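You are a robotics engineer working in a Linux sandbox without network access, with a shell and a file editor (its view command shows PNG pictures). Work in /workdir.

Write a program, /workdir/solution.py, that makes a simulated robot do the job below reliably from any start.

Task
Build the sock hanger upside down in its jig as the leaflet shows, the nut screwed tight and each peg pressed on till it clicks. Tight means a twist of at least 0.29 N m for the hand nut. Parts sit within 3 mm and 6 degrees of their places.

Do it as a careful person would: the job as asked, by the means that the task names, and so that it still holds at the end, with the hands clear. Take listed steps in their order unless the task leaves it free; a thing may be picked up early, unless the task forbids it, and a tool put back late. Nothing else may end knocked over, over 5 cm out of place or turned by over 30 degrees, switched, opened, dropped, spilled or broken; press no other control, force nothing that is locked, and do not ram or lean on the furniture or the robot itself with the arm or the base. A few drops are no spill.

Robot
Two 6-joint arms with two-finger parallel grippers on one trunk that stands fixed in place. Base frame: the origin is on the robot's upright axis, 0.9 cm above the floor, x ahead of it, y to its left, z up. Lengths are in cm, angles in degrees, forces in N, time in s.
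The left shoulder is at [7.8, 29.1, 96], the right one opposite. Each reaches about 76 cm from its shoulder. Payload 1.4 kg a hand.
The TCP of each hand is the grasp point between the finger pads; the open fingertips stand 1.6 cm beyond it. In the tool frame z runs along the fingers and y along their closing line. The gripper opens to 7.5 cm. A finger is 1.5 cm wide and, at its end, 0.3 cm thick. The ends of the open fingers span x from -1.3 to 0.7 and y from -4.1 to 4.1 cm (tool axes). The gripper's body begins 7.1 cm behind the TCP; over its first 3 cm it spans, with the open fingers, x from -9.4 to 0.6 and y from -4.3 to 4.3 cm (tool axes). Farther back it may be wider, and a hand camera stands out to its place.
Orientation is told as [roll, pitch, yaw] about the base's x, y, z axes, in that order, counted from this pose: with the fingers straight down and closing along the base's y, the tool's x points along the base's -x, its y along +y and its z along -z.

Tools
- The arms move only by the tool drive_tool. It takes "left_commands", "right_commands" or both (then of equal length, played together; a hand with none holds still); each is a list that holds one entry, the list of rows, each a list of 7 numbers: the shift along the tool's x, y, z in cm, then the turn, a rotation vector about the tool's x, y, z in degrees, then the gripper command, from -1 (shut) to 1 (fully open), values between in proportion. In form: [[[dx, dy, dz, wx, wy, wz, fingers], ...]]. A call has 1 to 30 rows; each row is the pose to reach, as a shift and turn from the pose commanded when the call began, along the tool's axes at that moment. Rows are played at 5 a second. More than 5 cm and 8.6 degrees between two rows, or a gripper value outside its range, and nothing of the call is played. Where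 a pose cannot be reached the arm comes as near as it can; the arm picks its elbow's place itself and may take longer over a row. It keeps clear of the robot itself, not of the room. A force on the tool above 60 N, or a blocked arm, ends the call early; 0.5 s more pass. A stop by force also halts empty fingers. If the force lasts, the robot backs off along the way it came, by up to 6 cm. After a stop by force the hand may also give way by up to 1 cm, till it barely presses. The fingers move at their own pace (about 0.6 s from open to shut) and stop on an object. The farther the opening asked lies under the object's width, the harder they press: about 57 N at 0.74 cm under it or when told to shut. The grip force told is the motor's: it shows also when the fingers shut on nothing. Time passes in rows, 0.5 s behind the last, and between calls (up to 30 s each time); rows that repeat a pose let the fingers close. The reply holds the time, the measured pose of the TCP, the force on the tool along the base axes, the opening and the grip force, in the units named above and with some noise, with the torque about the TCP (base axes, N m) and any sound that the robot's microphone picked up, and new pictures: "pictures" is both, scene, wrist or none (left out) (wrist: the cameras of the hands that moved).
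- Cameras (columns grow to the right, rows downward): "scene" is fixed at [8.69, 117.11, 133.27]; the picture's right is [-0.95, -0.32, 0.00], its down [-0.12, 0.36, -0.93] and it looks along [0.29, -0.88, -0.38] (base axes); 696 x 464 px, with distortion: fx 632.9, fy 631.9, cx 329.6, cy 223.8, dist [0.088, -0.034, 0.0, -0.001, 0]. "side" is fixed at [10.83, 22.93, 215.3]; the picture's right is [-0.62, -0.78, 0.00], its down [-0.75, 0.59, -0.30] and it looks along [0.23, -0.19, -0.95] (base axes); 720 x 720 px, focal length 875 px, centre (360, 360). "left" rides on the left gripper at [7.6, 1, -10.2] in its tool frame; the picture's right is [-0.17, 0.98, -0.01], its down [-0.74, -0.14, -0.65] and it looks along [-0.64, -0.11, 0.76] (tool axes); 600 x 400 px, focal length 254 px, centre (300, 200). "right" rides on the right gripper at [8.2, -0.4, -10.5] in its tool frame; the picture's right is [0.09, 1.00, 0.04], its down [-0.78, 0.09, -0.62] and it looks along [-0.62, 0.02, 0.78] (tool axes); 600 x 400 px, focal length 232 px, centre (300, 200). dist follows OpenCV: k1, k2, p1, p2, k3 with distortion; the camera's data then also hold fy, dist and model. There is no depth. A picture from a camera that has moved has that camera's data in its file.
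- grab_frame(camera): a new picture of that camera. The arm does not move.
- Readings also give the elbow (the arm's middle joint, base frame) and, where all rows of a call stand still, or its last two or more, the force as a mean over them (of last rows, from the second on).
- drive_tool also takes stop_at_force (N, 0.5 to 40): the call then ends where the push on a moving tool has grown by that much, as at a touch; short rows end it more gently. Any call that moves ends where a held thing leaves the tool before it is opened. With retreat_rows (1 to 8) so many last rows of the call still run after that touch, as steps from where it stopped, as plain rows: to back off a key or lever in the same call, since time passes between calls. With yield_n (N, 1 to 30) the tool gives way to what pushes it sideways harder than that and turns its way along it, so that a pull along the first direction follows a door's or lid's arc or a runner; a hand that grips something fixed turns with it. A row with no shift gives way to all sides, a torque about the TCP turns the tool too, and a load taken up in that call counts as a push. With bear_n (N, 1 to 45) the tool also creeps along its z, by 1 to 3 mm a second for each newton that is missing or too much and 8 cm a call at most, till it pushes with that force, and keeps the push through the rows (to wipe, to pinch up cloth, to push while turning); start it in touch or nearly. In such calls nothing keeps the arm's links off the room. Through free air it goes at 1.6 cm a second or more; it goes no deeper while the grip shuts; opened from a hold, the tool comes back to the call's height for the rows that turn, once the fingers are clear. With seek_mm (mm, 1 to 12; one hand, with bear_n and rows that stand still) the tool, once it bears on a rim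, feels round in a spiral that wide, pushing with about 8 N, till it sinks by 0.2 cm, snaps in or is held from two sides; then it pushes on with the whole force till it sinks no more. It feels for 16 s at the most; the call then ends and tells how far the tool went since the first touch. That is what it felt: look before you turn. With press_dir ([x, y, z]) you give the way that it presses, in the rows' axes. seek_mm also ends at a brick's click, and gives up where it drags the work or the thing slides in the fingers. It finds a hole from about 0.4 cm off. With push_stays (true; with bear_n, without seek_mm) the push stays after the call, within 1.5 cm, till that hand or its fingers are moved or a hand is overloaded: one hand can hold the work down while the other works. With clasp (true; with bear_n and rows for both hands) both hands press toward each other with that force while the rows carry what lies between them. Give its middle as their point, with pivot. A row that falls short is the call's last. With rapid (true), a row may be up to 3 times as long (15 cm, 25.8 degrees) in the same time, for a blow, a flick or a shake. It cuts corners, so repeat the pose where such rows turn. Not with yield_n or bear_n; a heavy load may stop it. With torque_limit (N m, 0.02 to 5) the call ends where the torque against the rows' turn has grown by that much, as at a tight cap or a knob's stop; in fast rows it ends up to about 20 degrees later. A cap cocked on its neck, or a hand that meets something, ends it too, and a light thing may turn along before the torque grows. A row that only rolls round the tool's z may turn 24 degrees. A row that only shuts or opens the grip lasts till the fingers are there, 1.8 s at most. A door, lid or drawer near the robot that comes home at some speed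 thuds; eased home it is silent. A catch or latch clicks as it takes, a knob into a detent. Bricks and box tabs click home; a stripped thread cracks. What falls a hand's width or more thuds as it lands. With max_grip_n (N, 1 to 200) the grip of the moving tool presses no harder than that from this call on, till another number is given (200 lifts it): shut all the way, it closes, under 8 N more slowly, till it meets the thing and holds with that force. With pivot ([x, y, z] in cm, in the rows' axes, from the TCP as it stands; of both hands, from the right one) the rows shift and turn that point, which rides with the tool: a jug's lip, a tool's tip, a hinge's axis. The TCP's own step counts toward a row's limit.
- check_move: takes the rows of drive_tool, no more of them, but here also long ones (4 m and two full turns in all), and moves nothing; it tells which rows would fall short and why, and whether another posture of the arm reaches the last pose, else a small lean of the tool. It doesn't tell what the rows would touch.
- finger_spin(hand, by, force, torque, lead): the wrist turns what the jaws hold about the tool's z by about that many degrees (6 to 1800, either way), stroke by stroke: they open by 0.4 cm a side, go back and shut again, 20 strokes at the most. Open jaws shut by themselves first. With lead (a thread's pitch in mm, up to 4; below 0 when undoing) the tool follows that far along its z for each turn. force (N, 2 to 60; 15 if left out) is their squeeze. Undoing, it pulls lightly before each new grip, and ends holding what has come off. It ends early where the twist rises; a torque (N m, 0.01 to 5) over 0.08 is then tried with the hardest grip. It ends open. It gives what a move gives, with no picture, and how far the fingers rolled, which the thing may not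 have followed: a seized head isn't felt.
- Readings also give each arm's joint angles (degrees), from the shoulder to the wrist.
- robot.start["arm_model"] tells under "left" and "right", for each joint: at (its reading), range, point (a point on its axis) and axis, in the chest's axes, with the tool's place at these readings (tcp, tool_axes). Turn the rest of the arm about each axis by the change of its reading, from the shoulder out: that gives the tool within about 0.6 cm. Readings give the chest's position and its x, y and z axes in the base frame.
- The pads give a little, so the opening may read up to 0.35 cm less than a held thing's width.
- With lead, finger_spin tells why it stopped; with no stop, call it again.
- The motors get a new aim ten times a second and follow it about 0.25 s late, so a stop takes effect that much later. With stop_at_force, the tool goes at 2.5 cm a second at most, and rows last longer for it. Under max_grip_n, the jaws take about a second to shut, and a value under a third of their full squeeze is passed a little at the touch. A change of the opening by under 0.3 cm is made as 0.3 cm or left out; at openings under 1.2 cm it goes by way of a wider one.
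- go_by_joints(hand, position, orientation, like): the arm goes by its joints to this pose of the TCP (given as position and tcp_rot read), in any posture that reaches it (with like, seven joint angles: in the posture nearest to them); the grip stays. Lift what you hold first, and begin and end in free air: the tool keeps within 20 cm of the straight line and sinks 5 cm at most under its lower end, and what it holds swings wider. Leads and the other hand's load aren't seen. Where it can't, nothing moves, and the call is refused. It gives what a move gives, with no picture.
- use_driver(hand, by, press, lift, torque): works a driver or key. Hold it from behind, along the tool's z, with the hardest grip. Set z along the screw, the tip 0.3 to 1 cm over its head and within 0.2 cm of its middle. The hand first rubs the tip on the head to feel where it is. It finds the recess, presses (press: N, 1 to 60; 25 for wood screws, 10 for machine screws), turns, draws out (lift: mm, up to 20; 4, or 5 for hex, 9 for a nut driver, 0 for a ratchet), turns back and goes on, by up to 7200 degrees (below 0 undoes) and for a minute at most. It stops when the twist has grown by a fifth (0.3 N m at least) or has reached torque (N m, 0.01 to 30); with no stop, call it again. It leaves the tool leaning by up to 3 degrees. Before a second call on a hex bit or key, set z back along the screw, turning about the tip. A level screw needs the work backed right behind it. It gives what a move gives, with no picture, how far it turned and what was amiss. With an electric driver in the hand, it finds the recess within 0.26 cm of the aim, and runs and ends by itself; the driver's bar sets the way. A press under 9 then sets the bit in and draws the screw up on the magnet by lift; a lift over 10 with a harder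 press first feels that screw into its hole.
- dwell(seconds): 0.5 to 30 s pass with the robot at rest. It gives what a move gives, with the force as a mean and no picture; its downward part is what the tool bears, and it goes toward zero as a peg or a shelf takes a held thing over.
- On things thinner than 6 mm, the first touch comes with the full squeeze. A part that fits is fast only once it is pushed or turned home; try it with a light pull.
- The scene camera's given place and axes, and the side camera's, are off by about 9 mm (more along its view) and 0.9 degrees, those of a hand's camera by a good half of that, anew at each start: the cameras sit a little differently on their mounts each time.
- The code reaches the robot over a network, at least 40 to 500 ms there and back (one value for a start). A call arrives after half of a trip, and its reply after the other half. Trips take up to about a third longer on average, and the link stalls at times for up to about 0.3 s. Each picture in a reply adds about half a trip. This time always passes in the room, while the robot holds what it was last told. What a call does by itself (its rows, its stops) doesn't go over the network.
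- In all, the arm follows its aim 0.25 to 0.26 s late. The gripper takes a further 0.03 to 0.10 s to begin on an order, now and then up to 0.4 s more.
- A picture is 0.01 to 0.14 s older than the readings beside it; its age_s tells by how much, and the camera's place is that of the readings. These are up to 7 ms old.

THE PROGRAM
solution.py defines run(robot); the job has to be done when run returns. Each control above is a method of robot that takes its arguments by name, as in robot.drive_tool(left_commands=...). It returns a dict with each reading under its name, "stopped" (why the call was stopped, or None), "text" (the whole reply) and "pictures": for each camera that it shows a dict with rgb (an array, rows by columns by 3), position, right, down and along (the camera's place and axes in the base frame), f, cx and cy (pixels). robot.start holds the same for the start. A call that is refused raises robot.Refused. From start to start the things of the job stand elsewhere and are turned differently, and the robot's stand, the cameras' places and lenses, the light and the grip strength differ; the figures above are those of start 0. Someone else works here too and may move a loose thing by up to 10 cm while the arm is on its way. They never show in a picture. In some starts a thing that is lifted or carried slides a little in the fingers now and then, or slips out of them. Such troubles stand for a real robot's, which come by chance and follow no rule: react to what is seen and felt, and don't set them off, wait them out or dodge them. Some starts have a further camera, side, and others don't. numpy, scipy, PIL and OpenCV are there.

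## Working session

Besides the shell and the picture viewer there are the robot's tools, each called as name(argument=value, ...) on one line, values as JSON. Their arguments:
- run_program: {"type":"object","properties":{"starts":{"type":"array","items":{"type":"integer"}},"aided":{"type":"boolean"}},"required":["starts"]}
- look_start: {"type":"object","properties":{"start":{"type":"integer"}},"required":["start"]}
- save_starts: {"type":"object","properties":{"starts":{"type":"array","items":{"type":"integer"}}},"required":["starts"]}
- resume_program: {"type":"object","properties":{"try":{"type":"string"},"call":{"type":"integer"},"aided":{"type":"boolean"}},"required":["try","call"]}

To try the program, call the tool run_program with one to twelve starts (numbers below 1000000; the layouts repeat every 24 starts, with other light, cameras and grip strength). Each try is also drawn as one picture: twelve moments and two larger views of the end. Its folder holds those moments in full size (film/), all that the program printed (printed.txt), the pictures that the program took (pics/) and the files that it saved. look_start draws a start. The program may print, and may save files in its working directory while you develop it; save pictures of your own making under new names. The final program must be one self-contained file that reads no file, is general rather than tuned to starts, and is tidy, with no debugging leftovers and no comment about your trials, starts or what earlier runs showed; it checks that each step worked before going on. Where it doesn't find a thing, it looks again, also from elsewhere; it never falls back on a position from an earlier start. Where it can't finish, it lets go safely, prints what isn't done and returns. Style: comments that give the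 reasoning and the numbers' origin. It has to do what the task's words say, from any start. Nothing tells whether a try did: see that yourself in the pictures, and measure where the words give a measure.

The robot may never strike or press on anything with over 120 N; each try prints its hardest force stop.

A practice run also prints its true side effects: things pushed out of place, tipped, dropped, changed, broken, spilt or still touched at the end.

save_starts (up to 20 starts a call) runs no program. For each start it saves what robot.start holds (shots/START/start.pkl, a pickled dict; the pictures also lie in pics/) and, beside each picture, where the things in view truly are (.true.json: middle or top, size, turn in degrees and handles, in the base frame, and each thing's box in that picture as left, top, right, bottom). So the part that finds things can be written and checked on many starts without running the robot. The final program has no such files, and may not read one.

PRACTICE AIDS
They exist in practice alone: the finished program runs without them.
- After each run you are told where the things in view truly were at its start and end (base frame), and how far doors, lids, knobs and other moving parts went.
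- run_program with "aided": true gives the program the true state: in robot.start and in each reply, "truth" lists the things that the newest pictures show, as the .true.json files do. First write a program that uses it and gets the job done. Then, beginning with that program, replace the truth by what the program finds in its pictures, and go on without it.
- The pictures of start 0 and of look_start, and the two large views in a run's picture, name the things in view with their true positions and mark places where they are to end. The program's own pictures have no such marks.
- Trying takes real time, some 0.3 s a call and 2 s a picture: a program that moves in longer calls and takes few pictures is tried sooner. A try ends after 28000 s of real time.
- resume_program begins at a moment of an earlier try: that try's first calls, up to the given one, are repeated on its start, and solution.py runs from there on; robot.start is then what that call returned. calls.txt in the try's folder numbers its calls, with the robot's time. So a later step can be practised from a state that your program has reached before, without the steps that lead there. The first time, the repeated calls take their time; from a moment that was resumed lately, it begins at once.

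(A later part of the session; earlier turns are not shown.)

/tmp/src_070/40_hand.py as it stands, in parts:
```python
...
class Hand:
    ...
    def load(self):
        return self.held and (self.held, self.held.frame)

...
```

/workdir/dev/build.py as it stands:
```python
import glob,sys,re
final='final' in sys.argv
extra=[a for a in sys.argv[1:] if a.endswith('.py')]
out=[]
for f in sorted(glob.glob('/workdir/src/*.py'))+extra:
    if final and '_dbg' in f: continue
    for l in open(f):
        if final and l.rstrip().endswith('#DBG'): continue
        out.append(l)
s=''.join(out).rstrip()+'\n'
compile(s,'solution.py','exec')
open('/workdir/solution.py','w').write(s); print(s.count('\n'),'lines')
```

```bash
cd /workdir; python dev/build.py final; python dev/unused.py; grep -nE "dbg|truth|DBG|open\(|pickle|start [0-9]|trial|\.label" solution.py; awk 'length>150' solution.py | wc -l; cp -r src /tmp/src_074; cp solution.py /tmp/final_074.py; sed -n 1,40p solution.py; sed -n '/^class Job/,$p' solution.py
```

```text
2845 lines
once: ['run']
shows_pins {'found'}
attrs never read set()
undefined set()
longest [135, 135, 135, 135, 136, 136, 138, 138, 142, 143, 144, 149] 25
0
"""Builds the sock hanger upside down in its jig.

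The leaflet's order: four arms on the hub's pins, the clamp disc over them, the hand nut screwed tight, then yellow
pegs on the inner studs, blue ones on the outer studs and the red one on the nut, each pressed till it clicks.

The fits leave about a millimetre, while the arms are soft and their readings are some millimetres and degrees off. So
all rests on the wrist cameras: models of the things are fitted to the edges in each picture, and one Kalman filter
learns the things' poses and the arms' errors together. Each step is checked by sight, sound or force, and is taken
again if it has failed.
"""

import collections
import contextlib
import functools
import itertools
import math

import cv2
import numpy as np
from scipy import ndimage
from scipy.spatial.transform import Rotation

cv2.setNumThreads(1)

# ---------------------------------------------------------------------------
# Geometry. Lengths are in cm and angles in degrees; poses are 4 x 4 matrices.
# ---------------------------------------------------------------------------

X, Y, Z = np.eye(3)
RAD = math.pi / 180
DOWN = np.diag([-1.0, 1.0, -1.0])  # the tool's axes with the fingers straight down


def turn(vector):
    """The rotation matrix of a rotation vector."""
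    return cv2.Rodrigues(np.asarray(vector, float) * RAD)[0]


def turn_of(matrix):
    """The rotation vector of a rotation matrix."""
class Job(Fastener):
    RISKY = 11  # what a grip costs whose fingers come down 40 degrees askew, or brush another part

    def __init__(self, robot):
        super().__init__(robot)
        self.planner, self.seats, self.troubles = Raker(self), {}, (Setback, robot.Refused)
        self.ready, self.strokes_left = set(), 50

    def seats_for(self, material, built):
        """The leaflet's places for the parts of a colour, on what has been built so far."""
        if material == "teal":
            places = [(self.hub, pose(axes=turn(Z * 90 * k)) @ pose(X * (PIN_RADIUS - ARM_HOLE))) for k in range(4)]
        elif material == "orange":
            places = [(self.hub, pose(Z * ARM_HEIGHT))]
        elif material == "dark":
            places = [(built["orange"][0].part, pose(Z * DISC_HEIGHT))]
        elif material == "red":
            places = [(built["dark"][0].part, pose(Z * NUT_HEIGHT))]
        else:
            places = [(arm.part, pose((ARM_STUDS[material], 0, ARM_HEIGHT))) for arm in built["teal"]]
        return [Seat(*place) for place in places]

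    def confirm(self, hand, seat):
        """Check that a part shows on its seat, from other sides too if need be. If not, it is loose again, or lost."""
        part, picture = seat.part, hand.picture()
        for attempt in range(4):
            if attempt:
                hand, picture = self.inspect(self.middle(part))
            for thing in (self.jig, seat.base):
                self.track(hand, picture, thing)
            there, free = (self.fit(hand, picture, part, doubt(slack, 8 * slack)) for slack in (0, 0.4))
            shift = norm(apply(free.pose, self.hole(part)) - apply(there.start, self.hole(part)))
            moved = free.support > 0.7 and free.merit > there.merit + 0.12
            askew = moved and shift > {"peg": 0.7, "nut": 1.2}.get(part.kind, 0.4)  # less, and its pin may still hold it
            if askew and attempt:
                break
            if moved and not askew and part.kind in ("peg", "nut"):  # till they are fast, one may lean, the other stand high
                part.frame = free.pose if part.kind == "peg" else nudged(part.pose, Z * (free.pose - part.pose)[2, 3])
                self.estimator.put(part, doubt(0.2, 3), seat.base)
            if not askew and self.track(hand, picture, part) or part.kind == "peg" and seat.fast:
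                return
        seat.part, seat.fast, part.mounted = None, False, False
        if askew:
            part.frame = free.pose
            self.estimator.put(part, doubt(0.2, 3), seat.base)
        else:
            self.lose(part)
        raise Setback(f"the {part.kind} did not stay on its seat")

    def mount(self, leg):
        hand, part, seat = leg.hand, leg.part, leg.seat
        part.kind = KIT[part.material][0]  # however it stood
        if part.kind == "peg":
            seat.fast = self.plug(leg)
        else:
            self.thread(leg)
        if part.kind in ("arm", "disc"):
            self.lower(leg)
            seat.fast = True
        self.let_go(hand, seat)
        self.confirm(hand, seat)

    def carry(self, leg):
        style = leg.hand, leg.grasp.yaw, leg.grasp.tilt
        toll = self.planner.mistrust[style] + 3
        self.planner.mistrust[style] += toll  # it stays only if the leg fails
        self.pick(leg)
        if leg.seat:
            self.mount(leg)
            self.planner.mistrust.clear()
        else:
            if leg.end is not None:
                self.lay_down(leg.hand, leg.end)
            self.planner.mistrust[style] -= toll

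    def rake(self, part, seats):
        """Slide a part along till it is easy to grip; tells whether there was a way to."""
        raked = False
        while part and self.strokes_left and (stroke := self.planner.stroke_for(part)):
            raked = True
            self.strokes_left -= 1
            if stroke.fetch:
                self.planner.mistrust[stroke.hand] += 0.5  # if it gets nowhere, the other hand is to try
                self.carry(stroke.fetch)
            elif (part := self.stroke(part, stroke)) and (leg := self.planner.plan(part, seats, True)) and leg.risk < self.RISKY - 3:
                break
        for hand in self.hands:
            if hand.held:
                self.lay_down(hand, self.planner.spot_for(hand))
        return raked

    def make_ready(self):
        """Clear the jig, and fetch what is out of reach or would be once the hanger stands; tells whether all is ready."""
        built, ghosts = {}, []
        for material, (kind, count) in KIT.items():
            self.gather(material, count)
            seats = built[material] = self.seats_for(material, built)
            for seat in seats:
                seat.part = Thing(kind, SHAPES[kind], material, seat.pose(self.scale))
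                seat.part.mounted = True
                ghosts.append(seat.part)
            for part in self.loose(material):
                if part not in self.ready and self.fetch(part, seats, ghosts):
                    return False
                self.ready.add(part)
        return True

    def fetch(self, part, seats, ghosts):
        """Take a part a step toward the open table if it lies in the jig, or badly; tells whether it did."""
        later, in_jig = self.planner.sure_plan(part, seats, ghosts), self.heights(self.middle(part)[None], ("jig",))[0]
        hemmed_in = in_jig or not later or later.risk > 5 and norm(part.position - self.jig.position) < 22
        now = hemmed_in and self.planner.plan(part, seats, True, direct=False)
        leg = now if now and (in_jig or not later or later.risk > now.risk + 3) else later
        if (not leg or leg.risk > self.RISKY) and self.rake(part, seats):
            return True
        if leg is not later:
            self.carry(leg)
        return leg is not later

    def advance(self, material, seats):
        """Take a loose part of a colour one step toward one of these seats."""
        self.gather(material, len(seats), 1)
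        parts = self.loose(material)
        # Far seats first: the hand has to reach over the near ones.
        for seat in sorted(seats, key=lambda seat: -norm(seat.pose(self.scale)[:2, 3])):
            for relays, limit in ((False, 9), (True, math.inf)):
                legs = [self.planner.plan(part, [seat], relays) for part in parts]
                legs = [leg for leg in legs if leg and leg.cost < limit]
                if legs:
                    leg = min(legs, key=lambda leg: leg.cost)
                    if leg.risk < self.RISKY + 3 or not self.rake(leg.part, seats):
                        self.carry(leg)
                    return
        if not any(self.rake(part, seats) for part in parts):
            for part in parts:
                self.scan(*self.inspect(self.middle(part)))
            raise Setback(f"no {material} {KIT[material][0]} is in sight and in reach")

    def find_hanger(self):
        """Make sure, from several sides if need be, that the hanger still sits in its jig."""
        for _ in range(5):
            hand, _ = self.inspect(self.hub.position + Z * 2)
            self.rattle(5)
            self.hanger_seen = any(self.look(hand, [self.jig] + self.hanger)[1:])
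            if self.hanger_seen:
                return True
        raise Mishap("the hanger has left its jig")

    def fill(self, material):
        """Take the next step with the parts of a colour; tells whether they are all fast on their seats."""
        if not self.hanger_seen and len(self.hanger) > 1:  # the bare white hub may be lost in glare
            self.find_hanger()
        seats = self.seats.setdefault(material, self.seats_for(material, self.seats))
        for seat in seats:
            if seat.part and not seat.fast:
                if seat.tried:
                    self.confirm(self.inspect(seat.part.position)[0], seat)
                seat.tried = True
                seat.fast = self.tighten(seat) if seat.part.kind == "nut" else self.press_home(seat)
                break
        else:
            if not all(seat.part for seat in seats):
                self.advance(material, [seat for seat in seats if seat.part is None])
        return all(seat.fast for seat in seats)

    def recover(self):
        """Lift the hands out of trouble, and lay down what they still hold."""
        for hand in self.hands:
            if not hand.parked:
                hand.relax()
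                if not hand.held and hand.opening < hand.gap + 0.1:
                    hand.grip(hand.gap + SPARE)
                hand.move(nudged(hand.model.pose, Z * np.clip(self.table + 20 - hand.model.pose[2, 3], 0, 3.5)))
            if hand.held and hand.gap < 0.2:
                self.lose(hand.held)
                hand.held = None
            elif hand.held:
                self.lay_down(hand, self.planner.spot_for(hand))

    def persist(self, step, *arguments):
        """Repeat a step till it tells that it is done; after a setback, get clear first."""
        setback, self.looks_left = None, 120
        for _ in range(40):
            try:
                if setback:
                    self.recover()
                setback = None
                if step(*arguments):
                    return
            except self.troubles as trouble:
                setback = trouble
        raise setback or Setback("it makes no headway")

    def build(self):
        for step in (self.survey, self.take_stock, self.make_ready):
            self.persist(step)
        for material in KIT:
            self.persist(self.fill, material)
        self.persist(self.find_hanger)

    def withdraw(self):
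        """Put down what is still held, and park both hands clear of the work."""
        self.recover()
        for hand in self.hands:
            if not hand.parked:
                self.travel(hand, hand.park)
        return True

    def undone(self):
        counts = {material: count - sum(seat.fast for seat in self.seats.get(material, ())) for material, (_, count) in KIT.items()}
        return ", ".join(f"{count} {material} {KIT[material][0]}(s)" for material, count in counts.items() if count)


def run(robot):
    job = Job(robot)
    try:
        job.build()
        print("The sock hanger is built: the nut is tight and every peg is home.")
    except Exception as trouble:  # whatever it is, the hands still have to let go and get clear
        print(f"Stopped ({trouble}). Not fixed in place: {job.undone()}.")
    try:
        job.persist(job.withdraw)
    except Exception as trouble:
        print(f"The hands are not parked ({trouble}).")
```

run_program(starts=[92,93,94,95,104,105,106,107,108,124])

```text
start 92: the program ran to its end; ended at 1594 s after 977 calls; force stops 0; side effects: none; picture: runs/074_start92/film.png
truly, at the start (base frame, cm): hanger arm middle [43.9, 23.1, 74.5], turned -104.0 degrees; hanger arm middle [43.5, 37.7, 74.5], turned 142.0 degrees; hanger arm middle [53.2, 15.9, 74.5], turned -170.0 degrees; hanger arm middle [66.4, 29.1, 74.5], turned -2.0 degrees; clamp disc middle [67.8, 16.5, 73.9], turned -2.0 degrees; swivel peg middle [56.9, -39.4, 74.2], turned -69.0 degrees; swivel peg middle [33.7, -13.0, 74.2], turned 74.0 degrees; swivel peg middle [34.7, -39.2, 74.2], turned -62.0 degrees; swivel peg middle [65.0, -10.0, 74.2], turned -150.0 degrees; swivel peg middle [46.4, -11.3, 75.1], turned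 -169.0 degrees; swivel peg middle [47.4, -25.7, 74.2], turned -80.0 degrees; swivel peg middle [49.0, -32.3, 74.2], turned 54.0 degrees; swivel peg middle [56.6, -17.4, 74.2], turned 129.0 degrees; hand nut middle [50.4, -19.3, 74.7], turned -119.0 degrees; swivel peg middle [42.4, -32.4, 75.0], turned -34.0 degrees; pin board middle [36.3, -28.7, 74.3], turned -97.0 degrees
truly, at the end (base frame, cm): hanger arm middle [44.2, -6.6, 82.1], turned -141.0 degrees; hanger arm middle [56.5, -8.1, 82.1], turned -52.0 degrees; hanger arm middle [45.8, 5.7, 82.1], turned 128.0 degrees; hanger arm middle [58.1, 4.0, 82.1], turned 36.0 degrees; clamp disc middle [51.1, -1.2, 82.6], turned 93.0 degrees; swivel peg middle [44.8, -6.1, 84.8], turned -172.0 degrees; swivel peg middle [42.2, 10.4, 84.8], turned -153.0 degrees; swivel peg middle [46.3, 5.1, 84.8], turned 103.0 degrees; swivel peg middle [39.7, -10.3, 84.8], turned 97.0 degrees; swivel peg middle [57.5, 3.6, 84.8], turned -127.0 degrees; swivel peg middle [62.9, 7.5, 84.8], turned -99.0 degrees; swivel peg middle [56.0, -7.5, 84.8], turned -129.0 degrees; swivel peg middle [60.1, -12.7, 84.8], turned 172.0 degrees; hand nut middle [51.1, -1.2, 84.3], turned 92.0 degrees; swivel peg middle [51.2, -1.2, 87.3], turned 174.0 degrees; pin board middle [36.3, -28.4, 74.3], turned -97.0 degrees
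The sock hanger is built: the nut is tight and every peg is home.

start 93: the program ran to its end; ended at 1753 s after 872 calls; force stops 0; side effects: none; picture: runs/074_start93/film.png
truly, at the start (base frame, cm): hanger arm middle [34.0, 13.3, 74.9], turned 66.0 degrees; hanger arm middle [24.8, -7.2, 74.9], turned -99.0 degrees; hanger arm middle [37.1, 7.8, 74.9], turned -100.0 degrees; hanger arm middle [59.2, 0.6, 74.9], turned 16.0 degrees; clamp disc middle [47.0, 1.1, 74.3], turned -174.0 degrees; swivel peg middle [31.0, -29.3, 75.5], turned -94.0 degrees; swivel peg middle [41.5, -36.3, 74.6], turned -101.0 degrees; swivel peg middle [19.2, -17.6, 74.6], turned -161.0 degrees; swivel peg middle [18.4, -32.2, 74.6], turned -12.0 degrees; swivel peg middle [53.8, -32.4, 74.6], turned -159.0 degrees; swivel peg middle [38.3, -29.2, 75.5], turned 155.0 degrees; swivel peg middle [45.6, -57.7, 74.6], turned 179.0 degrees; swivel peg middle [54.8, -10.6, 74.6], turned -93.0 degrees; hand nut middle [45.6, -20.7, 76.1], turned 73.0 degrees; swivel peg middle [50.1, -37.8, 74.6], turned -18.0 degrees; hanger hub middle [37.0, -18.9, 79.8], turned -100.0 degrees
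truly, at the end (base frame, cm): hanger arm middle [29.7, -24.1, 82.5], turned -145.0 degrees; hanger arm middle [31.7, -11.8, 82.5], turned 128.0 degrees; hanger arm middle [42.2, -26.3, 82.6], turned -56.0 degrees; hanger arm middle [44.2, -13.6, 82.5], turned 37.0 degrees; clamp disc middle [37.0, -19.0, 83.0], turned -110.0 degrees; swivel peg middle [41.7, -25.7, 85.4], turned -101.0 degrees; swivel peg middle [45.5, -31.2, 85.4], turned -159.0 degrees; swivel peg middle [32.1, -12.4, 85.3], turned 98.0 degrees; swivel peg middle [28.0, -7.2, 85.3], turned 38.0 degrees; swivel peg middle [30.3, -23.7, 85.3], turned -86.0 degrees; swivel peg middle [48.9, -10.0, 85.4], turned -84.0 degrees; swivel peg middle [43.6, -14.1, 85.3], turned 128.0 degrees; swivel peg middle [24.8, -27.5, 85.4], turned -85.0 degrees; hand nut middle [37.0, -19.0, 84.8], turned 158.0 degrees; swivel peg middle [37.1, -18.9, 87.8], turned 84.0 degrees; pin board middle [31.1, -47.7, 74.6], turned -132.0 degrees
The sock hanger is built: the nut is tight and every peg is home.

start 94: the program ran to its end; ended at 1750 s after 1001 calls; force stops 0; side effects: none; picture: runs/074_start94/film.png
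truly, at the start (base frame, cm): hanger arm middle [53.9, 12.9, 76.0], turned 104.0 degrees; hanger arm middle [32.7, 7.6, 76.0], turned -91.0 degrees; hanger arm middle [27.5, 5.9, 76.0], turned -94.0 degrees; hanger arm middle [45.0, 3.3, 76.0], turned -95.0 degrees; clamp disc middle [55.5, -5.2, 75.4], turned 42.0 degrees; swivel peg middle [34.4, -9.4, 76.7], turned -94.0 degrees; swivel peg middle [21.5, -55.2, 75.7], turned -42.0 degrees; swivel peg middle [17.8, -54.6, 75.7], turned -41.0 degrees; swivel peg middle [20.5, -6.6, 75.7], turned 157.0 degrees; swivel peg middle [28.3, -59.5, 75.7], turned 18.0 degrees; swivel peg middle [46.2, -17.8, 76.7], turned -133.0 degrees; swivel peg middle [20.9, -17.6, 75.7], turned -115.0 degrees; swivel peg middle [52.0, -32.1, 76.2], turned -110.0 degrees; hand nut middle [41.8, -34.3, 76.3], turned -94.0 degrees; swivel peg middle [29.0, -19.7, 76.7], turned 121.0 degrees; hanger hub middle [37.9, -18.2, 81.0], turned -96.0 degrees
truly, at the end (base frame, cm): hanger arm middle [31.8, -11.2, 83.9], turned 132.0 degrees; hanger arm middle [43.9, -25.1, 83.9], turned -49.0 degrees; hanger arm middle [30.9, -24.2, 83.9], turned -138.0 degrees; hanger arm middle [44.9, -12.2, 83.9], turned 41.0 degrees; clamp disc middle [37.9, -18.2, 84.4], turned 48.0 degrees; swivel peg middle [44.3, -12.8, 86.7], turned -170.0 degrees; swivel peg middle [49.5, -8.3, 86.8], turned 162.0 degrees; swivel peg middle [31.5, -23.6, 86.7], turned -81.0 degrees; swivel peg middle [26.4, -28.2, 86.8], turned 101.0 degrees; swivel peg middle [43.4, -24.5, 86.7], turned -145.0 degrees; swivel peg middle [47.9, -29.7, 86.8], turned -153.0 degrees; swivel peg middle [32.3, -11.8, 86.7], turned 146.0 degrees; swivel peg middle [27.7, -6.8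, 86.8], turned -168.0 degrees; hand nut middle [37.9, -18.1, 86.2], turned 82.0 degrees; swivel peg middle [37.9, -18.2, 89.3], turned 85.0 degrees; pin board middle [30.1, -43.6, 75.8], turned -94.0 degrees
The sock hanger is built: the nut is tight and every peg is home.

start 95: the program ran to its end; ended at 1435 s after 742 calls; force stops 0; side effects: none; picture: runs/074_start95/film.png
truly, at the start (base frame, cm): hanger arm middle [33.3, 7.5, 74.3], turned -118.0 degrees; hanger arm middle [42.5, 9.1, 74.3], turned -86.0 degrees; hanger arm middle [47.8, 6.0, 74.3], turned -94.0 degrees; hanger arm middle [59.5, 9.8, 74.3], turned 20.0 degrees; clamp disc middle [58.6, -4.2, 73.7], turned -57.0 degrees; swivel peg middle [37.4, -54.5, 74.9], turned -30.0 degrees; swivel peg middle [31.9, -38.2, 74.5], turned 73.0 degrees; swivel peg middle [37.8, -62.7, 74.0], turned 33.0 degrees; swivel peg middle [65.9, -27.2, 74.0], turned -120.0 degrees; swivel peg middle [36.2, -41.2, 74.8], turned -93.0 degrees; swivel peg middle [18.2, -52.9, 74.0], turned -45.0 degrees; swivel peg middle [51.9, -21.1, 75.0], turned -94.0 degrees; swivel peg middle [34.7, -18.7, 75.0], turned -115.0 degrees; hand nut middle [43.7, -38.0, 74.5], turned -154.0 degrees; swivel peg middle [23.0, -35.5, 74.0], turned 121.0 degrees; hanger hub middle [43.7, -22.1, 79.3], turned -104.0 degrees
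truly, at the end (base frame, cm): hanger arm middle [35.8, -26.6, 82.1], turned -152.0 degrees; hanger arm middle [48.5, -30.0, 82.1], turned -59.0 degrees; hanger arm middle [39.1, -14.2, 82.1], turned 121.0 degrees; hanger arm middle [51.7, -17.5, 82.1], turned 30.0 degrees; clamp disc middle [43.8, -22.2, 82.6], turned 0.0 degrees; swivel peg middle [39.5, -14.9, 85.0], turned 166.0 degrees; swivel peg middle [35.9, -9.1, 85.0], turned 105.0 degrees; swivel peg middle [36.5, -26.2, 85.0], turned -91.0 degrees; swivel peg middle [30.5, -29.5, 85.0], turned -123.0 degrees; swivel peg middle [48.1, -29.3, 85.0], turned -149.0 degrees; swivel peg middle [51.6, -35.1, 85.0], turned -164.0 degrees; swivel peg middle [51.0, -17.9, 85.0], turned -179.0 degrees; swivel peg middle [56.9, -14.5, 85.0], turned 136.0 degrees; hand nut middle [43.8, -22.1, 84.4], turned -164.0 degrees; swivel peg middle [43.7, -22.2, 87.5], turned -105.0 degrees; pin board middle [33.0, -49.0, 74.1], turned -105.0 degrees
The sock hanger is built: the nut is tight and every peg is home.

start 104: the program ran to its end; ended at 1694 s after 922 calls; force stops 0; side effects: none; picture: runs/074_start104/film.png
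truly, at the start (base frame, cm): hanger arm middle [48.8, 25.8, 74.3], turned 29.0 degrees; hanger arm middle [63.5, 20.7, 74.3], turned 46.0 degrees; hanger arm middle [53.8, 6.4, 74.3], turned 139.0 degrees; hanger arm middle [74.5, -7.5, 74.3], turned -137.0 degrees; clamp disc middle [39.8, -4.0, 73.7], turned -155.0 degrees; swivel peg middle [55.4, -17.8, 74.9], turned 165.0 degrees; swivel peg middle [42.5, -25.9, 74.5], turned 168.0 degrees; swivel peg middle [60.3, -30.8, 74.0], turned -30.0 degrees; swivel peg middle [46.7, -45.5, 74.8], turned -24.0 degrees; swivel peg middle [69.2, -37.5, 74.0], turned 39.0 degrees; swivel peg middle [45.6, -51.6, 74.0], turned -136.0 degrees; swivel peg middle [51.8, -26.1, 74.0], turned -44.0 degrees; swivel peg middle [55.9, -40.1, 74.0], turned 154.0 degrees; hand nut middle [30.9, -34.2, 74.5], turned -25.0 degrees; swivel peg middle [35.4, -14.6, 74.0], turned -37.0 degrees; pin board middle [42.6, -36.5, 74.1], turned -117.0 degrees
truly, at the end (base frame, cm): hanger arm middle [49.7, -3.0, 81.7], turned 120.0 degrees; hanger arm middle [46.7, -14.9, 81.7], turned -148.0 degrees; hanger arm middle [58.4, -17.8, 81.7], turned -59.0 degrees; hanger arm middle [61.4, -6.2, 81.7], turned 29.0 degrees; clamp disc middle [54.0, -10.4, 82.2], turned -102.0 degrees; swivel peg middle [58.0, -17.1, 84.4], turned -90.0 degrees; swivel peg middle [41.9, -17.9, 84.4], turned -180.0 degrees; swivel peg middle [60.8, -6.5, 84.4], turned 135.0 degrees; swivel peg middle [46.8, 1.9, 84.4], turned -179.0 degrees; swivel peg middle [47.3, -14.5, 84.4], turned 122.0 degrees; swivel peg middle [66.4, -3.4, 84.4], turned -105.0 degrees; swivel peg middle [50.1, -3.7, 84.4], turned -30.0 degrees; swivel peg middle [61.3, -22.7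, 84.4], turned -105.0 degrees; hand nut middle [54.0, -10.4, 83.8], turned 133.0 degrees; swivel peg middle [54.0, -10.3, 86.8], turned 166.0 degrees; pin board middle [42.7, -35.6, 74.1], turned -115.0 degrees
The sock hanger is built: the nut is tight and every peg is home.

start 105: the program ran to its end; ended at 1336 s after 740 calls; force stops 0; side effects: none; picture: runs/074_start105/film.png
truly, at the start (base frame, cm): hanger arm middle [32.9, 45.0, 74.5], turned -73.0 degrees; hanger arm middle [29.9, 28.4, 74.5], turned -96.0 degrees; hanger arm middle [43.0, 38.5, 74.5], turned -73.0 degrees; hanger arm middle [49.2, 32.7, 74.5], turned -74.0 degrees; clamp disc middle [62.0, 47.6, 73.9], turned 17.0 degrees; swivel peg middle [64.9, -23.0, 74.2], turned 147.0 degrees; swivel peg middle [62.9, 17.4, 74.2], turned 114.0 degrees; swivel peg middle [65.3, -5.1, 74.2], turned -64.0 degrees; swivel peg middle [30.9, 12.8, 74.2], turned -103.0 degrees; swivel peg middle [45.0, -16.0, 75.0], turned -78.0 degrees; swivel peg middle [35.5, 0.1, 74.2], turned -85.0 degrees; swivel peg middle [49.1, -31.3, 74.2], turned 88.0 degrees; swivel peg middle [63.7, -12.9, 74.2], turned 86.0 degrees; hand nut middle [50.5, 4.2, 75.6], turned -116.0 degrees; swivel peg middle [49.0, -10.8, 75.0], turned -126.0 degrees; hanger hub middle [48.9, 11.8, 79.2], turned -79.0 degrees
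truly, at the end (base frame, cm): hanger arm middle [53.8, 19.1, 81.9], turned 56.0 degrees; hanger arm middle [43.8, 4.9, 81.9], turned -127.0 degrees; hanger arm middle [41.9, 16.8, 81.9], turned 144.0 degrees; hanger arm middle [56.0, 7.1, 81.9], turned -33.0 degrees; clamp disc middle [48.8, 11.8, 82.4], turned -88.0 degrees; swivel peg middle [42.5, 16.4, 84.6], turned -156.0 degrees; swivel peg middle [37.3, 20.2, 84.6], turned -124.0 degrees; swivel peg middle [44.3, 5.5, 84.6], turned 157.0 degrees; swivel peg middle [57.0, 23.8, 84.7], turned 144.0 degrees; swivel peg middle [53.3, 18.4, 84.6], turned -153.0 degrees; swivel peg middle [60.9, 3.9, 84.6], turned 26.0 degrees; swivel peg middle [55.4, 7.5, 84.7], turned -137.0 degrees; swivel peg middle [40.4, 0.3, 84.6], turned -65.0 degrees; hand nut middle [48.9, 11.8, 84.1], turned 23.0 degrees; swivel peg middle [48.9, 11.8, 87.0], turned -170.0 degrees
The sock hanger is built: the nut is tight and every peg is home.

start 106: the program ran to its end; ended at 1478 s after 887 calls; force stops 0; side effects: none; picture: runs/074_start106/film.png
truly, at the start (base frame, cm): hanger arm middle [44.3, 32.3, 75.6], turned 70.0 degrees; hanger arm middle [51.9, 39.2, 75.6], turned -46.0 degrees; hanger arm middle [33.4, 34.8, 75.6], turned 90.0 degrees; hanger arm middle [41.8, 21.1, 75.6], turned 173.0 degrees; clamp disc middle [65.4, 28.6, 75.0], turned -70.0 degrees; swivel peg middle [59.9, 5.2, 76.2], turned -99.0 degrees; swivel peg middle [64.5, -30.6, 75.3], turned -77.0 degrees; swivel peg middle [42.5, -13.2, 75.3], turned -144.0 degrees; swivel peg middle [38.5, -10.7, 75.3], turned -18.0 degrees; swivel peg middle [53.8, -17.9, 76.1], turned 177.0 degrees; swivel peg middle [60.6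, -15.0, 75.8], turned 5.0 degrees; swivel peg middle [44.4, 1.7, 76.2], turned -45.0 degrees; swivel peg middle [58.9, -9.7, 75.3], turned 79.0 degrees; hand nut middle [46.9, -34.8, 75.8], turned -169.0 degrees; swivel peg middle [45.6, -22.0, 76.1], turned 106.0 degrees; hanger hub middle [51.5, 5.6, 80.3], turned -88.0 degrees
truly, at the end (base frame, cm): hanger arm middle [57.6, -0.5, 83.0], turned -45.0 degrees; hanger arm middle [57.4, 11.7, 83.0], turned 46.0 degrees; hanger arm middle [45.1, 11.4, 83.0], turned 137.0 degrees; hanger arm middle [45.6, -0.7, 83.0], turned -133.0 degrees; clamp disc middle [51.5, 5.5, 83.5], turned -36.0 degrees; swivel peg middle [57.1, 0.1, 85.8], turned 121.0 degrees; swivel peg middle [41.6, -4.9, 85.8], turned 137.0 degrees; swivel peg middle [46.1, -0.2, 85.7], turned 152.0 degrees; swivel peg middle [61.4, 15.9, 85.8], turned 135.0 degrees; swivel peg middle [45.7, 10.9, 85.8], turned -72.0 degrees; swivel peg middle [40.9, 15.3, 85.8], turned 168.0 degrees; swivel peg middle [56.9, 11.2, 85.8], turned 135.0 degrees; swivel peg middle [61.7, -4.5, 85.8], turned -162.0 degrees; hand nut middle [51.4, 5.5, 85.2], turned -17.0 degrees; swivel peg middle [51.5, 5.5, 88.1], turned -180.0 degrees
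The sock hanger is built: the nut is tight and every peg is home.

start 107: the program ran to its end; ended at 1495 s after 780 calls; force stops 0; side effects: none; picture: runs/074_start107/film.png
truly, at the start (base frame, cm): hanger arm middle [30.8, 11.1, 74.7], turned -82.0 degrees; hanger arm middle [35.0, 14.6, 74.7], turned -83.0 degrees; hanger arm middle [52.6, 20.1, 74.7], turned 63.0 degrees; hanger arm middle [60.9, 10.5, 74.7], turned -17.0 degrees; clamp disc middle [31.8, 26.5, 74.1], turned -97.0 degrees; swivel peg middle [27.8, -10.0, 74.4], turned 105.0 degrees; swivel peg middle [58.8, -43.1, 74.4], turned -171.0 degrees; swivel peg middle [49.9, -46.2, 74.4], turned 163.0 degrees; swivel peg middle [62.6, -5.7, 74.4], turned 121.0 degrees; swivel peg middle [38.4, -8.8, 75.3], turned -44.0 degrees; swivel peg middle [31.7, -27.6, 74.4], turned -116.0 degrees; swivel peg middle [59.6, -35.6, 74.4], turned -84.0 degrees; swivel peg middle [38.5, -33.2, 75.2], turned 53.0 degrees; hand nut middle [40.1, -49.0, 74.9], turned 94.0 degrees; swivel peg middle [59.3, -21.6, 74.8], turned -85.0 degrees; hanger hub middle [46.8, -7.6, 79.5], turned -88.0 degrees
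truly, at the end (base frame, cm): hanger arm middle [40.5, -13.8, 82.2], turned -136.0 degrees; hanger arm middle [53.2, -13.6, 82.2], turned -44.0 degrees; hanger arm middle [53.0, -1.3, 82.2], turned 45.0 degrees; hanger arm middle [40.6, -1.3, 82.2], turned 134.0 degrees; clamp disc middle [46.8, -7.5, 82.7], turned -145.0 degrees; swivel peg middle [52.6, -13.1, 85.0], turned -135.0 degrees; swivel peg middle [36.4, -17.9, 85.0], turned -76.0 degrees; swivel peg middle [41.1, -13.3, 85.0], turned -74.0 degrees; swivel peg middle [36.6, 3.0, 85.0], turned 59.0 degrees; swivel peg middle [52.5, -1.8, 85.0], turned 121.0 degrees; swivel peg middle [57.1, 2.9, 85.0], turned 166.0 degrees; swivel peg middle [41.2, -1.9, 85.0], turned -166.0 degrees; swivel peg middle [57.4, -17.7, 85.0], turned -134.0 degrees; hand nut middle [46.8, -7.6, 84.4], turned 20.0 degrees; swivel peg middle [46.8, -7.6, 87.4], turned 105.0 degrees; pin board middle [45.5, -32.7, 74.4], turned -91.0 degrees
The sock hanger is built: the nut is tight and every peg is home.

start 108: the program ran to its end; ended at 1515 s after 992 calls; force stops 0; side effects: none; picture: runs/074_start108/film.png
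truly, at the start (base frame, cm): hanger arm middle [43.6, 36.5, 75.0], turned -109.0 degrees; hanger arm middle [49.4, 30.6, 75.0], turned -94.0 degrees; hanger arm middle [57.4, 36.4, 75.0], turned -121.0 degrees; hanger arm middle [59.1, 18.1, 75.0], turned 173.0 degrees; clamp disc middle [67.1, 25.7, 74.3], turned 103.0 degrees; swivel peg middle [68.2, -29.6, 74.6], turned -121.0 degrees; swivel peg middle [68.6, -21.0, 74.6], turned 57.0 degrees; swivel peg middle [49.3, -6.9, 75.7], turned 161.0 degrees; swivel peg middle [42.6, -38.9, 74.6], turned 131.0 degrees; swivel peg middle [28.4, -24.1, 74.6], turned 167.0 degrees; swivel peg middle [40.3, -12.3, 74.6], turned 148.0 degrees; swivel peg middle [50.9, -13.8, 74.6], turned 114.0 degrees; swivel peg middle [37.0, 12.5, 74.6], turned 20.0 degrees; hand nut middle [61.6, -23.6, 75.2], turned -18.0 degrees; swivel peg middle [34.7, -35.2, 74.6], turned 173.0 degrees; hanger hub middle [52.4, 2.8, 80.1], turned -102.0 degrees
truly, at the end (base frame, cm): hanger arm middle [57.7, -5.0, 83.1], turned -57.0 degrees; hanger arm middle [60.3, 7.9, 83.1], turned 32.0 degrees; hanger arm middle [44.6, -2.2, 83.1], turned -148.0 degrees; hanger arm middle [47.4, 10.7, 83.1], turned 123.0 degrees; clamp disc middle [52.4, 2.8, 83.6], turned 172.0 degrees; swivel peg middle [45.3, -1.8, 86.0], turned -72.0 degrees; swivel peg middle [39.3, -5.5, 86.0], turned -113.0 degrees; swivel peg middle [59.6, 7.4, 86.1], turned -107.0 degrees; swivel peg middle [61.1, -10.2, 86.0], turned -177.0 degrees; swivel peg middle [47.8, 10.0, 86.0], turned -161.0 degrees; swivel peg middle [44.0, 16.0, 86.0], turned -162.0 degrees; swivel peg middle [57.2, -4.3, 86.0], turned -162.0 degrees; swivel peg middle [65.6, 11.2, 86.0],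 turned 142.0 degrees; hand nut middle [52.5, 2.8, 85.4], turned 108.0 degrees; swivel peg middle [52.5, 2.8, 88.6], turned 154.0 degrees
The sock hanger is built: the nut is tight and every peg is home.

start 124: the program ran to its end; ended at 2013 s after 1240 calls; force stops 0; side effects: none; picture: runs/074_start124/film.png
truly, at the start (base frame, cm): hanger arm middle [25.7, 30.4, 74.4], turned -103.0 degrees; hanger arm middle [42.5, 24.8, 74.4], turned -11.0 degrees; hanger arm middle [38.4, 35.5, 74.4], turned 171.0 degrees; hanger arm middle [38.4, 16.6, 74.4], turned 161.0 degrees; clamp disc middle [62.1, 25.4, 73.8], turned -113.0 degrees; swivel peg middle [35.0, -17.8, 74.1], turned -108.0 degrees; swivel peg middle [30.1, -37.3, 74.1], turned -119.0 degrees; swivel peg middle [49.2, -3.7, 75.0], turned -72.0 degrees; swivel peg middle [21.9, -1.4, 74.1], turned 80.0 degrees; swivel peg middle [49.1, -16.9, 74.9], turned 96.0 degrees; swivel peg middle [33.2, -38.5, 74.1], turned 113.0 degrees; swivel peg middle [42.2, -23.3, 74.9], turned 171.0 degrees; swivel peg middle [34.4, -23.5, 74.1], turned -83.0 degrees; hand nut middle [30.8, -1.0, 75.6], turned 59.0 degrees; swivel peg middle [49.4, 17.3, 74.1], turned -168.0 degrees; hanger hub middle [40.0, 0.8, 79.2], turned -93.0 degrees
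truly, at the end (base frame, cm): hanger arm middle [46.0, -5.7, 81.9], turned -47.0 degrees; hanger arm middle [46.4, 6.8, 81.9], turned 44.0 degrees; hanger arm middle [34.1, 7.4, 81.9], turned 132.0 degrees; hanger arm middle [33.2, -4.9, 81.9], turned -141.0 degrees; clamp disc middle [40.0, 0.8, 82.4], turned 138.0 degrees; swivel peg middle [34.6, 6.8, 84.7], turned 165.0 degrees; swivel peg middle [30.1, 11.7, 84.7], turned -134.0 degrees; swivel peg middle [45.8, 6.3, 84.7], turned -167.0 degrees; swivel peg middle [50.6, 10.8, 84.7], turned 178.0 degrees; swivel peg middle [33.8, -4.4, 84.7], turned -108.0 degrees; swivel peg middle [28.7, -8.6, 84.7], turned -86.0 degrees; swivel peg middle [45.4, -5.1, 84.7], turned -79.0 degrees; swivel peg middle [50.0, -10.0, 84.7], turned -119.0 degrees; hand nut middle [40.0, 0.8, 84.1], turned 10.0 degrees; swivel peg middle [39.9, 0.8, 87.1], turned 73.0 degrees
The sock hanger is built: the nut is tight and every peg is home.
```

```bash
cd /workdir; ls runs/074_start124 runs/074_start124/film | head -40; sed -n 1,62p src/25_kit.py; sed -n '/def thread/,$p' src/65_handling.py
```

```text
runs/074_start124:
calls.txt
film
film.png
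pics
printed.txt
solution.py

runs/074_start124/film:
00_0s.png
01_58s.png
02_127s.png
03_204s.png
04_316s.png
05_487s.png
06_742s.png
07_915s.png
08_1132s.png
09_1392s.png
10_1711s.png
11_2013s.png
# ---------------------------------------------------------------------------
# The kit. Its dimensions were measured in close pictures from many sides, at
# the size at which a hanger arm is 14.4 cm long; the estimator finds the size
# of the kit at hand. Each part has its origin in the middle of its foot and z
# upward, as it will sit in the hanger.
# ---------------------------------------------------------------------------

PLATE = 0.8  # thickness of the jig's base and of the pin board
DECK = 7.6  # height of the jig's posts and of the hub's plate, on which the arms lie
PIN_RADIUS, PIN_HEIGHT, SCREW_HEIGHT = 2.86, 1.05, 3.1  # on the hub
ARM_HALF_WIDTH, ARM_HEIGHT, ARM_HOLE, ARM_STUDS = 0.75, 1.07, -6.065, {"yellow": -0.765, "blue": 5.98}
DISC_RADIUS, DISC_HEIGHT = 2.76, 0.8
NUT_RADIUS, NUT_HEIGHT = 1.31, 1.54
PEG_RADIUS, PEG_LENGTH = 0.805, 5.33
STUD_RADIUS, STUD_HEIGHT = 0.27, 0.91
LEAFLET_LEAN = 29
TABLE_GUESS = 74.0  # a usual table; it only starts the search, and the cameras find the true height


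def stud(foot, x=0.0, y=0.0, height=STUD_HEIGHT, radius=STUD_RADIUS):
    return lathe([(radius, foot), (radius, foot + height)], x, y, 12)


PEG_JAW = ([(0.46, 1.27), (0.74, 1.27), (0.57, 3.08), (0.21, 3.08)],
           [(0, 3.08), (0.57, 3.08), (0.635, 4.2), (0.32, PEG_LENGTH), (0, 4.98)])
ARM = [box(-7.2, 7.2, -ARM_HALF_WIDTH, ARM_HALF_WIDTH, 0, ARM_HEIGHT)] + [stud(ARM_HEIGHT, x) for x in ARM_STUDS.values()]
NUT = [lathe([(NUT_RADIUS, 0), (NUT_RADIUS, 1.3), (1.17, NUT_HEIGHT)]), stud(NUT_HEIGHT)]
# Parts that have fallen over are counted as they lie: an arm on one side or the other, with its studs toward -y;
# the nut on its rim, or leaning on its stud, with that toward x.
TIPPED = {"arm": [Shape([solid @ turn(X * 90).T * (end, 1, 1) + (0, ARM_HEIGHT / 2, ARM_HALF_WIDTH) for solid in ARM], 0.27)
                  for end in (1, -1)],
          "nut": [Shape([(solid - Z * 0.65) @ turn(Y * pitch).T + Z * height for solid in NUT], 0.19)
                  for pitch, height in ((90, NUT_RADIUS), (135, 1.46))]}
BOARD = [box(-8.15, 8.15, -8.15, 8.15, 0, PLATE)] + [stud(PLATE, x, y, 0.7, 0.245) for x in (-5.48, 0, 5.48) for y in (-5.48, 0, 5.48)]
UPTURNED_BOARD = Shape([solid * (1, -1, -1) + Z * (PLATE + 0.7) for solid in BOARD], 0.47)
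SHAPES = {
    "jig": Shape([solid @ turn(Z * 45).T for solid in (box(-12.97, 12.97, -12.97, 12.97, 0, PLATE),
                                                       box(-3.81, 3.81, -3.81, 3.81, PLATE, 7.05))]
                 + four_times(box(9.7, 15.39, -1.1, 1.1, PLATE, DECK)), 0.6),
    "hub": Shape([lathe([(4.63, -0.39), (4.63, 0)], sides=64), lathe([(0.86, 0), (0.86, ARM_HEIGHT)]),
                  stud(ARM_HEIGHT, height=SCREW_HEIGHT - ARM_HEIGHT, radius=0.36)]
                 + four_times(stud(0, PIN_RADIUS, height=PIN_HEIGHT))
                 + four_times(box(1.95, 4.42, 0.845, 1.1, 0, 0.62)) + four_times(box(1.95, 4.42, -1.1, -0.845, 0, 0.62)),
                 0.27),
    "board": Shape(BOARD, 0.47),
    "leaflet": Shape([box(0, 0.3, -21, 21, 0, 30) @ turn(Y * LEAFLET_LEAN).T], 1.0),
    "arm": Shape(ARM, 0.27, [circle(0.34, ARM_HEIGHT, ARM_HOLE, sides=12)]),
    "disc": Shape([lathe([(DISC_RADIUS, 0), (DISC_RADIUS, DISC_HEIGHT)], sides=48)], 0.27,
                  [circle(0.41, DISC_HEIGHT, sides=12)]),
    "nut": Shape(NUT, 0.19),
    "peg": Shape([lathe([(PEG_RADIUS, 0), (PEG_RADIUS, 1.27)])]
                 + [slab([(side * x, z) for x, z in outline], 0.578) for side in (1, -1) for outline in PEG_JAW], 0.17),
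}
SHAPES["standing peg"] = SHAPES["peg"]  # on its socket, a peg is handled like the nut
SHAPES |= {"tipped " + kind: shapes[0] for kind, shapes in TIPPED.items()}
PARTS = ("arm", "disc", "nut", "peg", "standing peg", "tipped arm", "tipped nut")
CLOUDS = {kind: SHAPES[kind].cloud(0.5) for kind in PARTS}

# The robot's own shapes, measured the same way. A finger's origin lies on its pad, level with the TCP.
FINGER_TIP, FINGER_WAIST = (-0.7, 0.54, 0, 0.283, 1.58), (-2.93, 0.535, 0.066, 0.75, -1.06)
FINGER_ROOT, FINGER_END = (-5.9, 0.595, 0.329, 2.337, -4.975), (-5.9, 0.595, 0.37, 2.52, -6.2)
SHUT_TIP = frustum((*FINGER_TIP[:2], -FINGER_TIP[3], *FINGER_TIP[3:]))[0]
    def thread(self, leg):
        """Get the held part's hole over its pin, which leaves about a millimetre of room: it is on once it has sunk by 2 mm."""
        for level, top in self.landings(leg, 0.065):
            miss = self.push(leg, 3, 2.5) if 0.06 < top - level < 0.3 else self.miss(leg.part, leg.seat)
            if miss[2] != level: dbg("  sink", miss, truth_of(leg.part, self.scale))  #DBG
            if max(top, level) - miss[2] > 0.22 and norm(miss[:2]) < 0.5 and (self.hooked if leg.part.kind == "nut" else self.lower)(leg):
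                return

    def hooked(self, leg):
        """Whether the screw holds the nut when that is drawn aside with about 2 N, still pushed down; off its top, it slides."""
        hand, before = leg.hand, self.miss(leg.part, leg.seat)
        aim, step = hand.aim, 1.5 / norm((leg.part.position - MOUNT[hand.side])[:2]) / RAD
        hand.play([np.array([hand.model.joints[0] + hand.lead[1, 0] + step, *aim[1:]])], picture=True)
        slide = self.sight(leg) - before
        dbg("  hooked", before, slide, truth_of(leg.part, self.scale), "BASE", truth_of(leg.seat.base, self.scale))  #DBG
        hand.play([aim])
        return norm(slide[:2]) < 0.25  # the hub has less play than that in its jig

    def lower(self, leg):
        """Slide an arm or the disc down its pin; tells whether the pin holds it.

        An arm that rests on the hub's ribs is rubbed across till it drops between them.
        """
        miss = self.miss(leg.part, leg.seat)
        for rub in (2.5, 3.5, 4.5, 5, 6):
            if miss[2] < 0.35 or norm(miss[:2]) > 0.6:
                break
            miss = self.push(leg, 1.5, 2, min(miss[2], 0.8), rub * (leg.part.kind == "arm"))
            dbg("  lower", self.miss(leg.part, leg.seat), truth_of(leg.part, self.scale))  #DBG
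        if miss[2] > 0.9 and norm(miss[:2]) < 0.6:
            raise Setback(f"the {leg.part.kind} does not go down")
        return norm(miss[:2]) < 0.6
```

save_starts(starts=[92,93,94,95,104,105,106,107,108,124])

```text
shots/92: start.pkl, pics/000_scene.true.json, pics/000_right.true.json, pics/000_left.true.json, pics/000_side.true.json
shots/93: start.pkl, pics/000_scene.true.json, pics/000_right.true.json, pics/000_left.true.json, pics/000_side.true.json
shots/94: start.pkl, pics/000_scene.true.json, pics/000_right.true.json, pics/000_left.true.json, pics/000_side.true.json
shots/95: start.pkl, pics/000_scene.true.json, pics/000_right.true.json, pics/000_left.true.json, pics/000_side.true.json
shots/104: start.pkl, pics/000_scene.true.json, pics/000_right.true.json, pics/000_left.true.json, pics/000_side.true.json
shots/105: start.pkl, pics/000_scene.true.json, pics/000_right.true.json, pics/000_left.true.json, pics/000_side.true.json
shots/106: start.pkl, pics/000_scene.true.json, pics/000_right.true.json, pics/000_left.true.json, pics/000_side.true.json
shots/107: start.pkl, pics/000_scene.true.json, pics/000_right.true.json, pics/000_left.true.json, pics/000_side.true.json
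shots/108: start.pkl, pics/000_scene.true.json, pics/000_right.true.json, pics/000_left.true.json, pics/000_side.true.json
shots/124: start.pkl, pics/000_scene.true.json, pics/000_right.true.json, pics/000_left.true.json, pics/000_side.true.json
```

View /workdir/runs/074_start124/film.png

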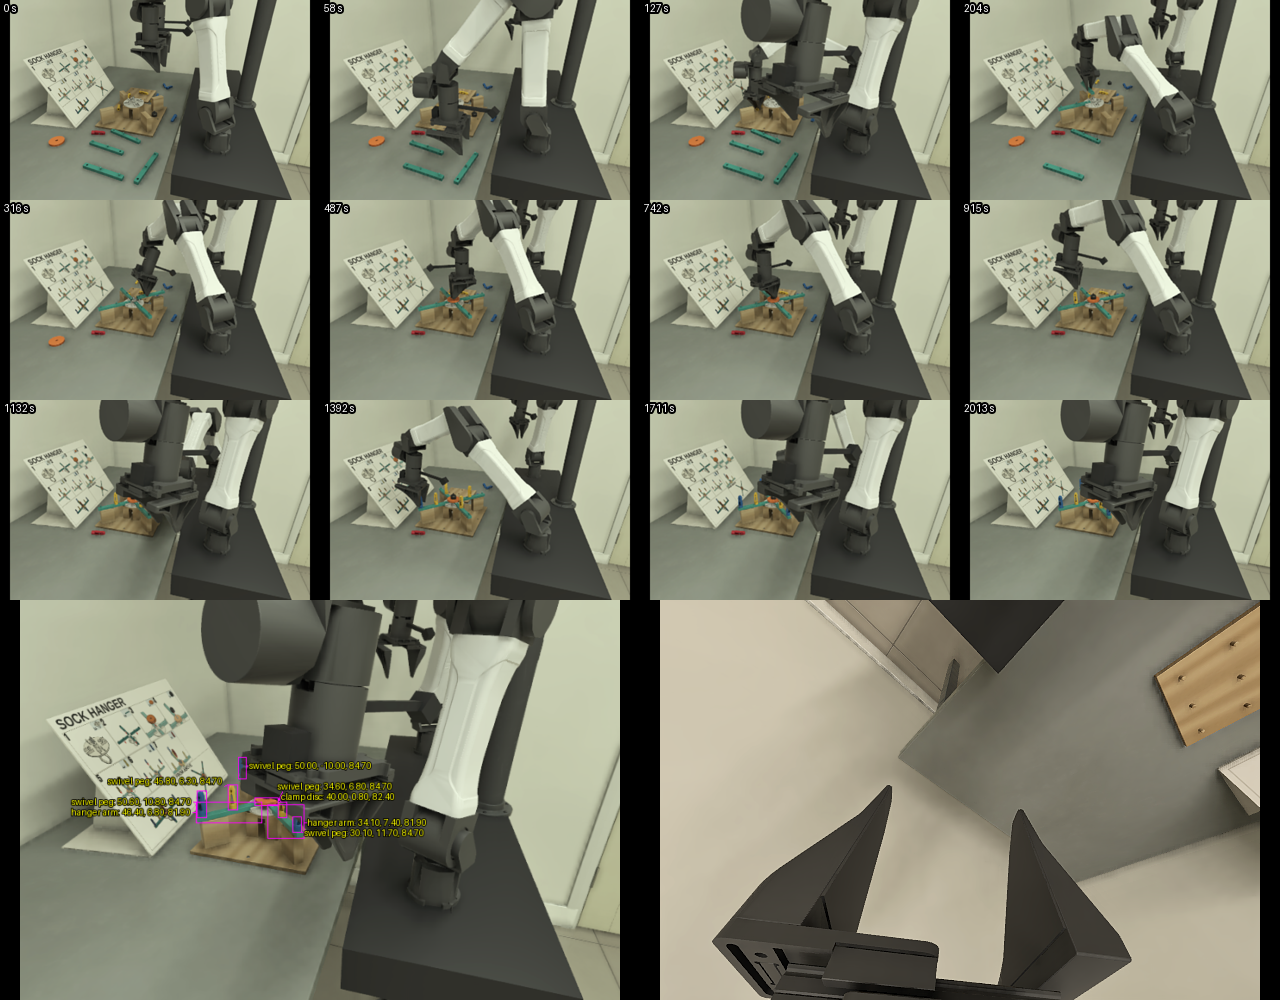

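```bash
cd /workdir; cat > dev/ends.py <<'E'
import json,glob,numpy as np
D={92:([(44.2,-6.6,-141),(56.5,-8.1,-52),(45.8,5.7,128),(58.1,4.0,36)],[(42.2,10.4),(39.7,-10.3),(62.9,7.5),(60.1,-12.7)],(51.13,-1.2)),
93:([(29.7,-24.1,-145),(31.7,-11.8,128),(42.2,-26.3,-56),(44.2,-13.6,37)],[(45.5,-31.2),(28.0,-7.2),(48.9,-10.0),(24.8,-27.5)],(37.03,-18.97)),
94:([(31.8,-11.2,132),(43.9,-25.1,-49),(30.9,-24.2,-138),(44.9,-12.2,41)],[(49.5,-8.3),(26.4,-28.2),(47.9,-29.7),(27.7,-6.8)],(37.9,-18.16)),
95:([(35.8,-26.6,-152),(48.5,-30.0,-59),(39.1,-14.2,121),(51.7,-17.5,30)],[(35.9,-9.1),(30.5,-29.5),(51.6,-35.1),(56.9,-14.5)],(43.76,-22.15)),
104:([(49.7,-3.0,120),(46.7,-14.9,-148),(58.4,-17.8,-59),(61.4,-6.2,29)],[(41.9,-17.9),(46.8,1.9),(66.4,-3.4),(61.3,-22.7)],(54.0,-10.36)),
105:([(53.8,19.1,56),(43.8,4.9,-127),(41.9,16.8,144),(56.0,7.1,-33)],[(37.3,20.2),(57.0,23.8),(60.9,3.9),(40.4,0.3)],(48.87,11.8)),
106:([(57.6,-0.5,-45),(57.4,11.7,46),(45.1,11.4,137),(45.6,-0.7,-133)],[(41.6,-4.9),(61.4,15.9),(40.9,15.3),(61.7,-4.5)],(51.46,5.5)),
107:([(40.5,-13.8,-136),(53.2,-13.6,-44),(53.0,-1.3,45),(40.6,-1.3,134)],[(36.4,-17.9),(36.6,3.0),(57.1,2.9),(57.4,-17.7)],(46.8,-7.57)),
108:([(57.7,-5.0,-57),(60.3,7.9,32),(44.6,-2.2,-148),(47.4,10.7,123)],[(39.3,-5.5),(61.1,-10.2),(44.0,16.0),(65.6,11.2)],(52.47,2.8)),
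124:([(46.0,-5.7,-47),(46.4,6.8,44),(34.1,7.4,132),(33.2,-4.9,-141)],[(30.1,11.7),(50.6,10.8),(28.7,-8.6),(50.0,-10.0)],(39.97,0.8))}
w=lambda a:(a+45)%90-45
for s,(arms,blue,c) in D.items():
    T={}
    for f in glob.glob(f'shots/{s}/pics/*.true.json'):
        j=json.load(open(f)); j=j if isinstance(j,list) else j.get('things',j)
        for t in j:
            if 'hub' in t['name'] or 'jig' in t['name']: T[t['name']]=t
    if s==124: print(T)
    yaws={k:[v[q] for q in v if 'turn' in q][0] for k,v in T.items()}
    y=list(yaws.values())[0]+45 if yaws else np.nan
    A=np.array(arms); r=A[:,:2]-c; ang=np.degrees(np.arctan2(r[:,1],r[:,0])); R=np.hypot(*r.T)
    B=np.array(blue)-c; bang=np.degrees(np.arctan2(B[:,1],B[:,0]))
    print(s,yaws,'mid off mm',np.round(np.radians(w(ang-y))*R*10,1),'yaw',w(A[:,2]-y),'blue off mm',np.round(np.radians(w(bang-y))*np.hypot(*B.T)*10,1))
E
python dev/ends.py
```

```text
92 {} mid off mm [nan nan nan nan] yaw [nan nan nan nan] blue off mm [nan nan nan nan]Traceback (most recent call last):
  File "/workdir/dev/ends.py", line 20, in <module>
    yaws={k:[v[q] for q in v if 'turn' in q][0] for k,v in T.items()}
            ~~~~~~~~~~~~~~~~~~~~~~~~~~~~~~~~^^^
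IndexError: list index out of range
```

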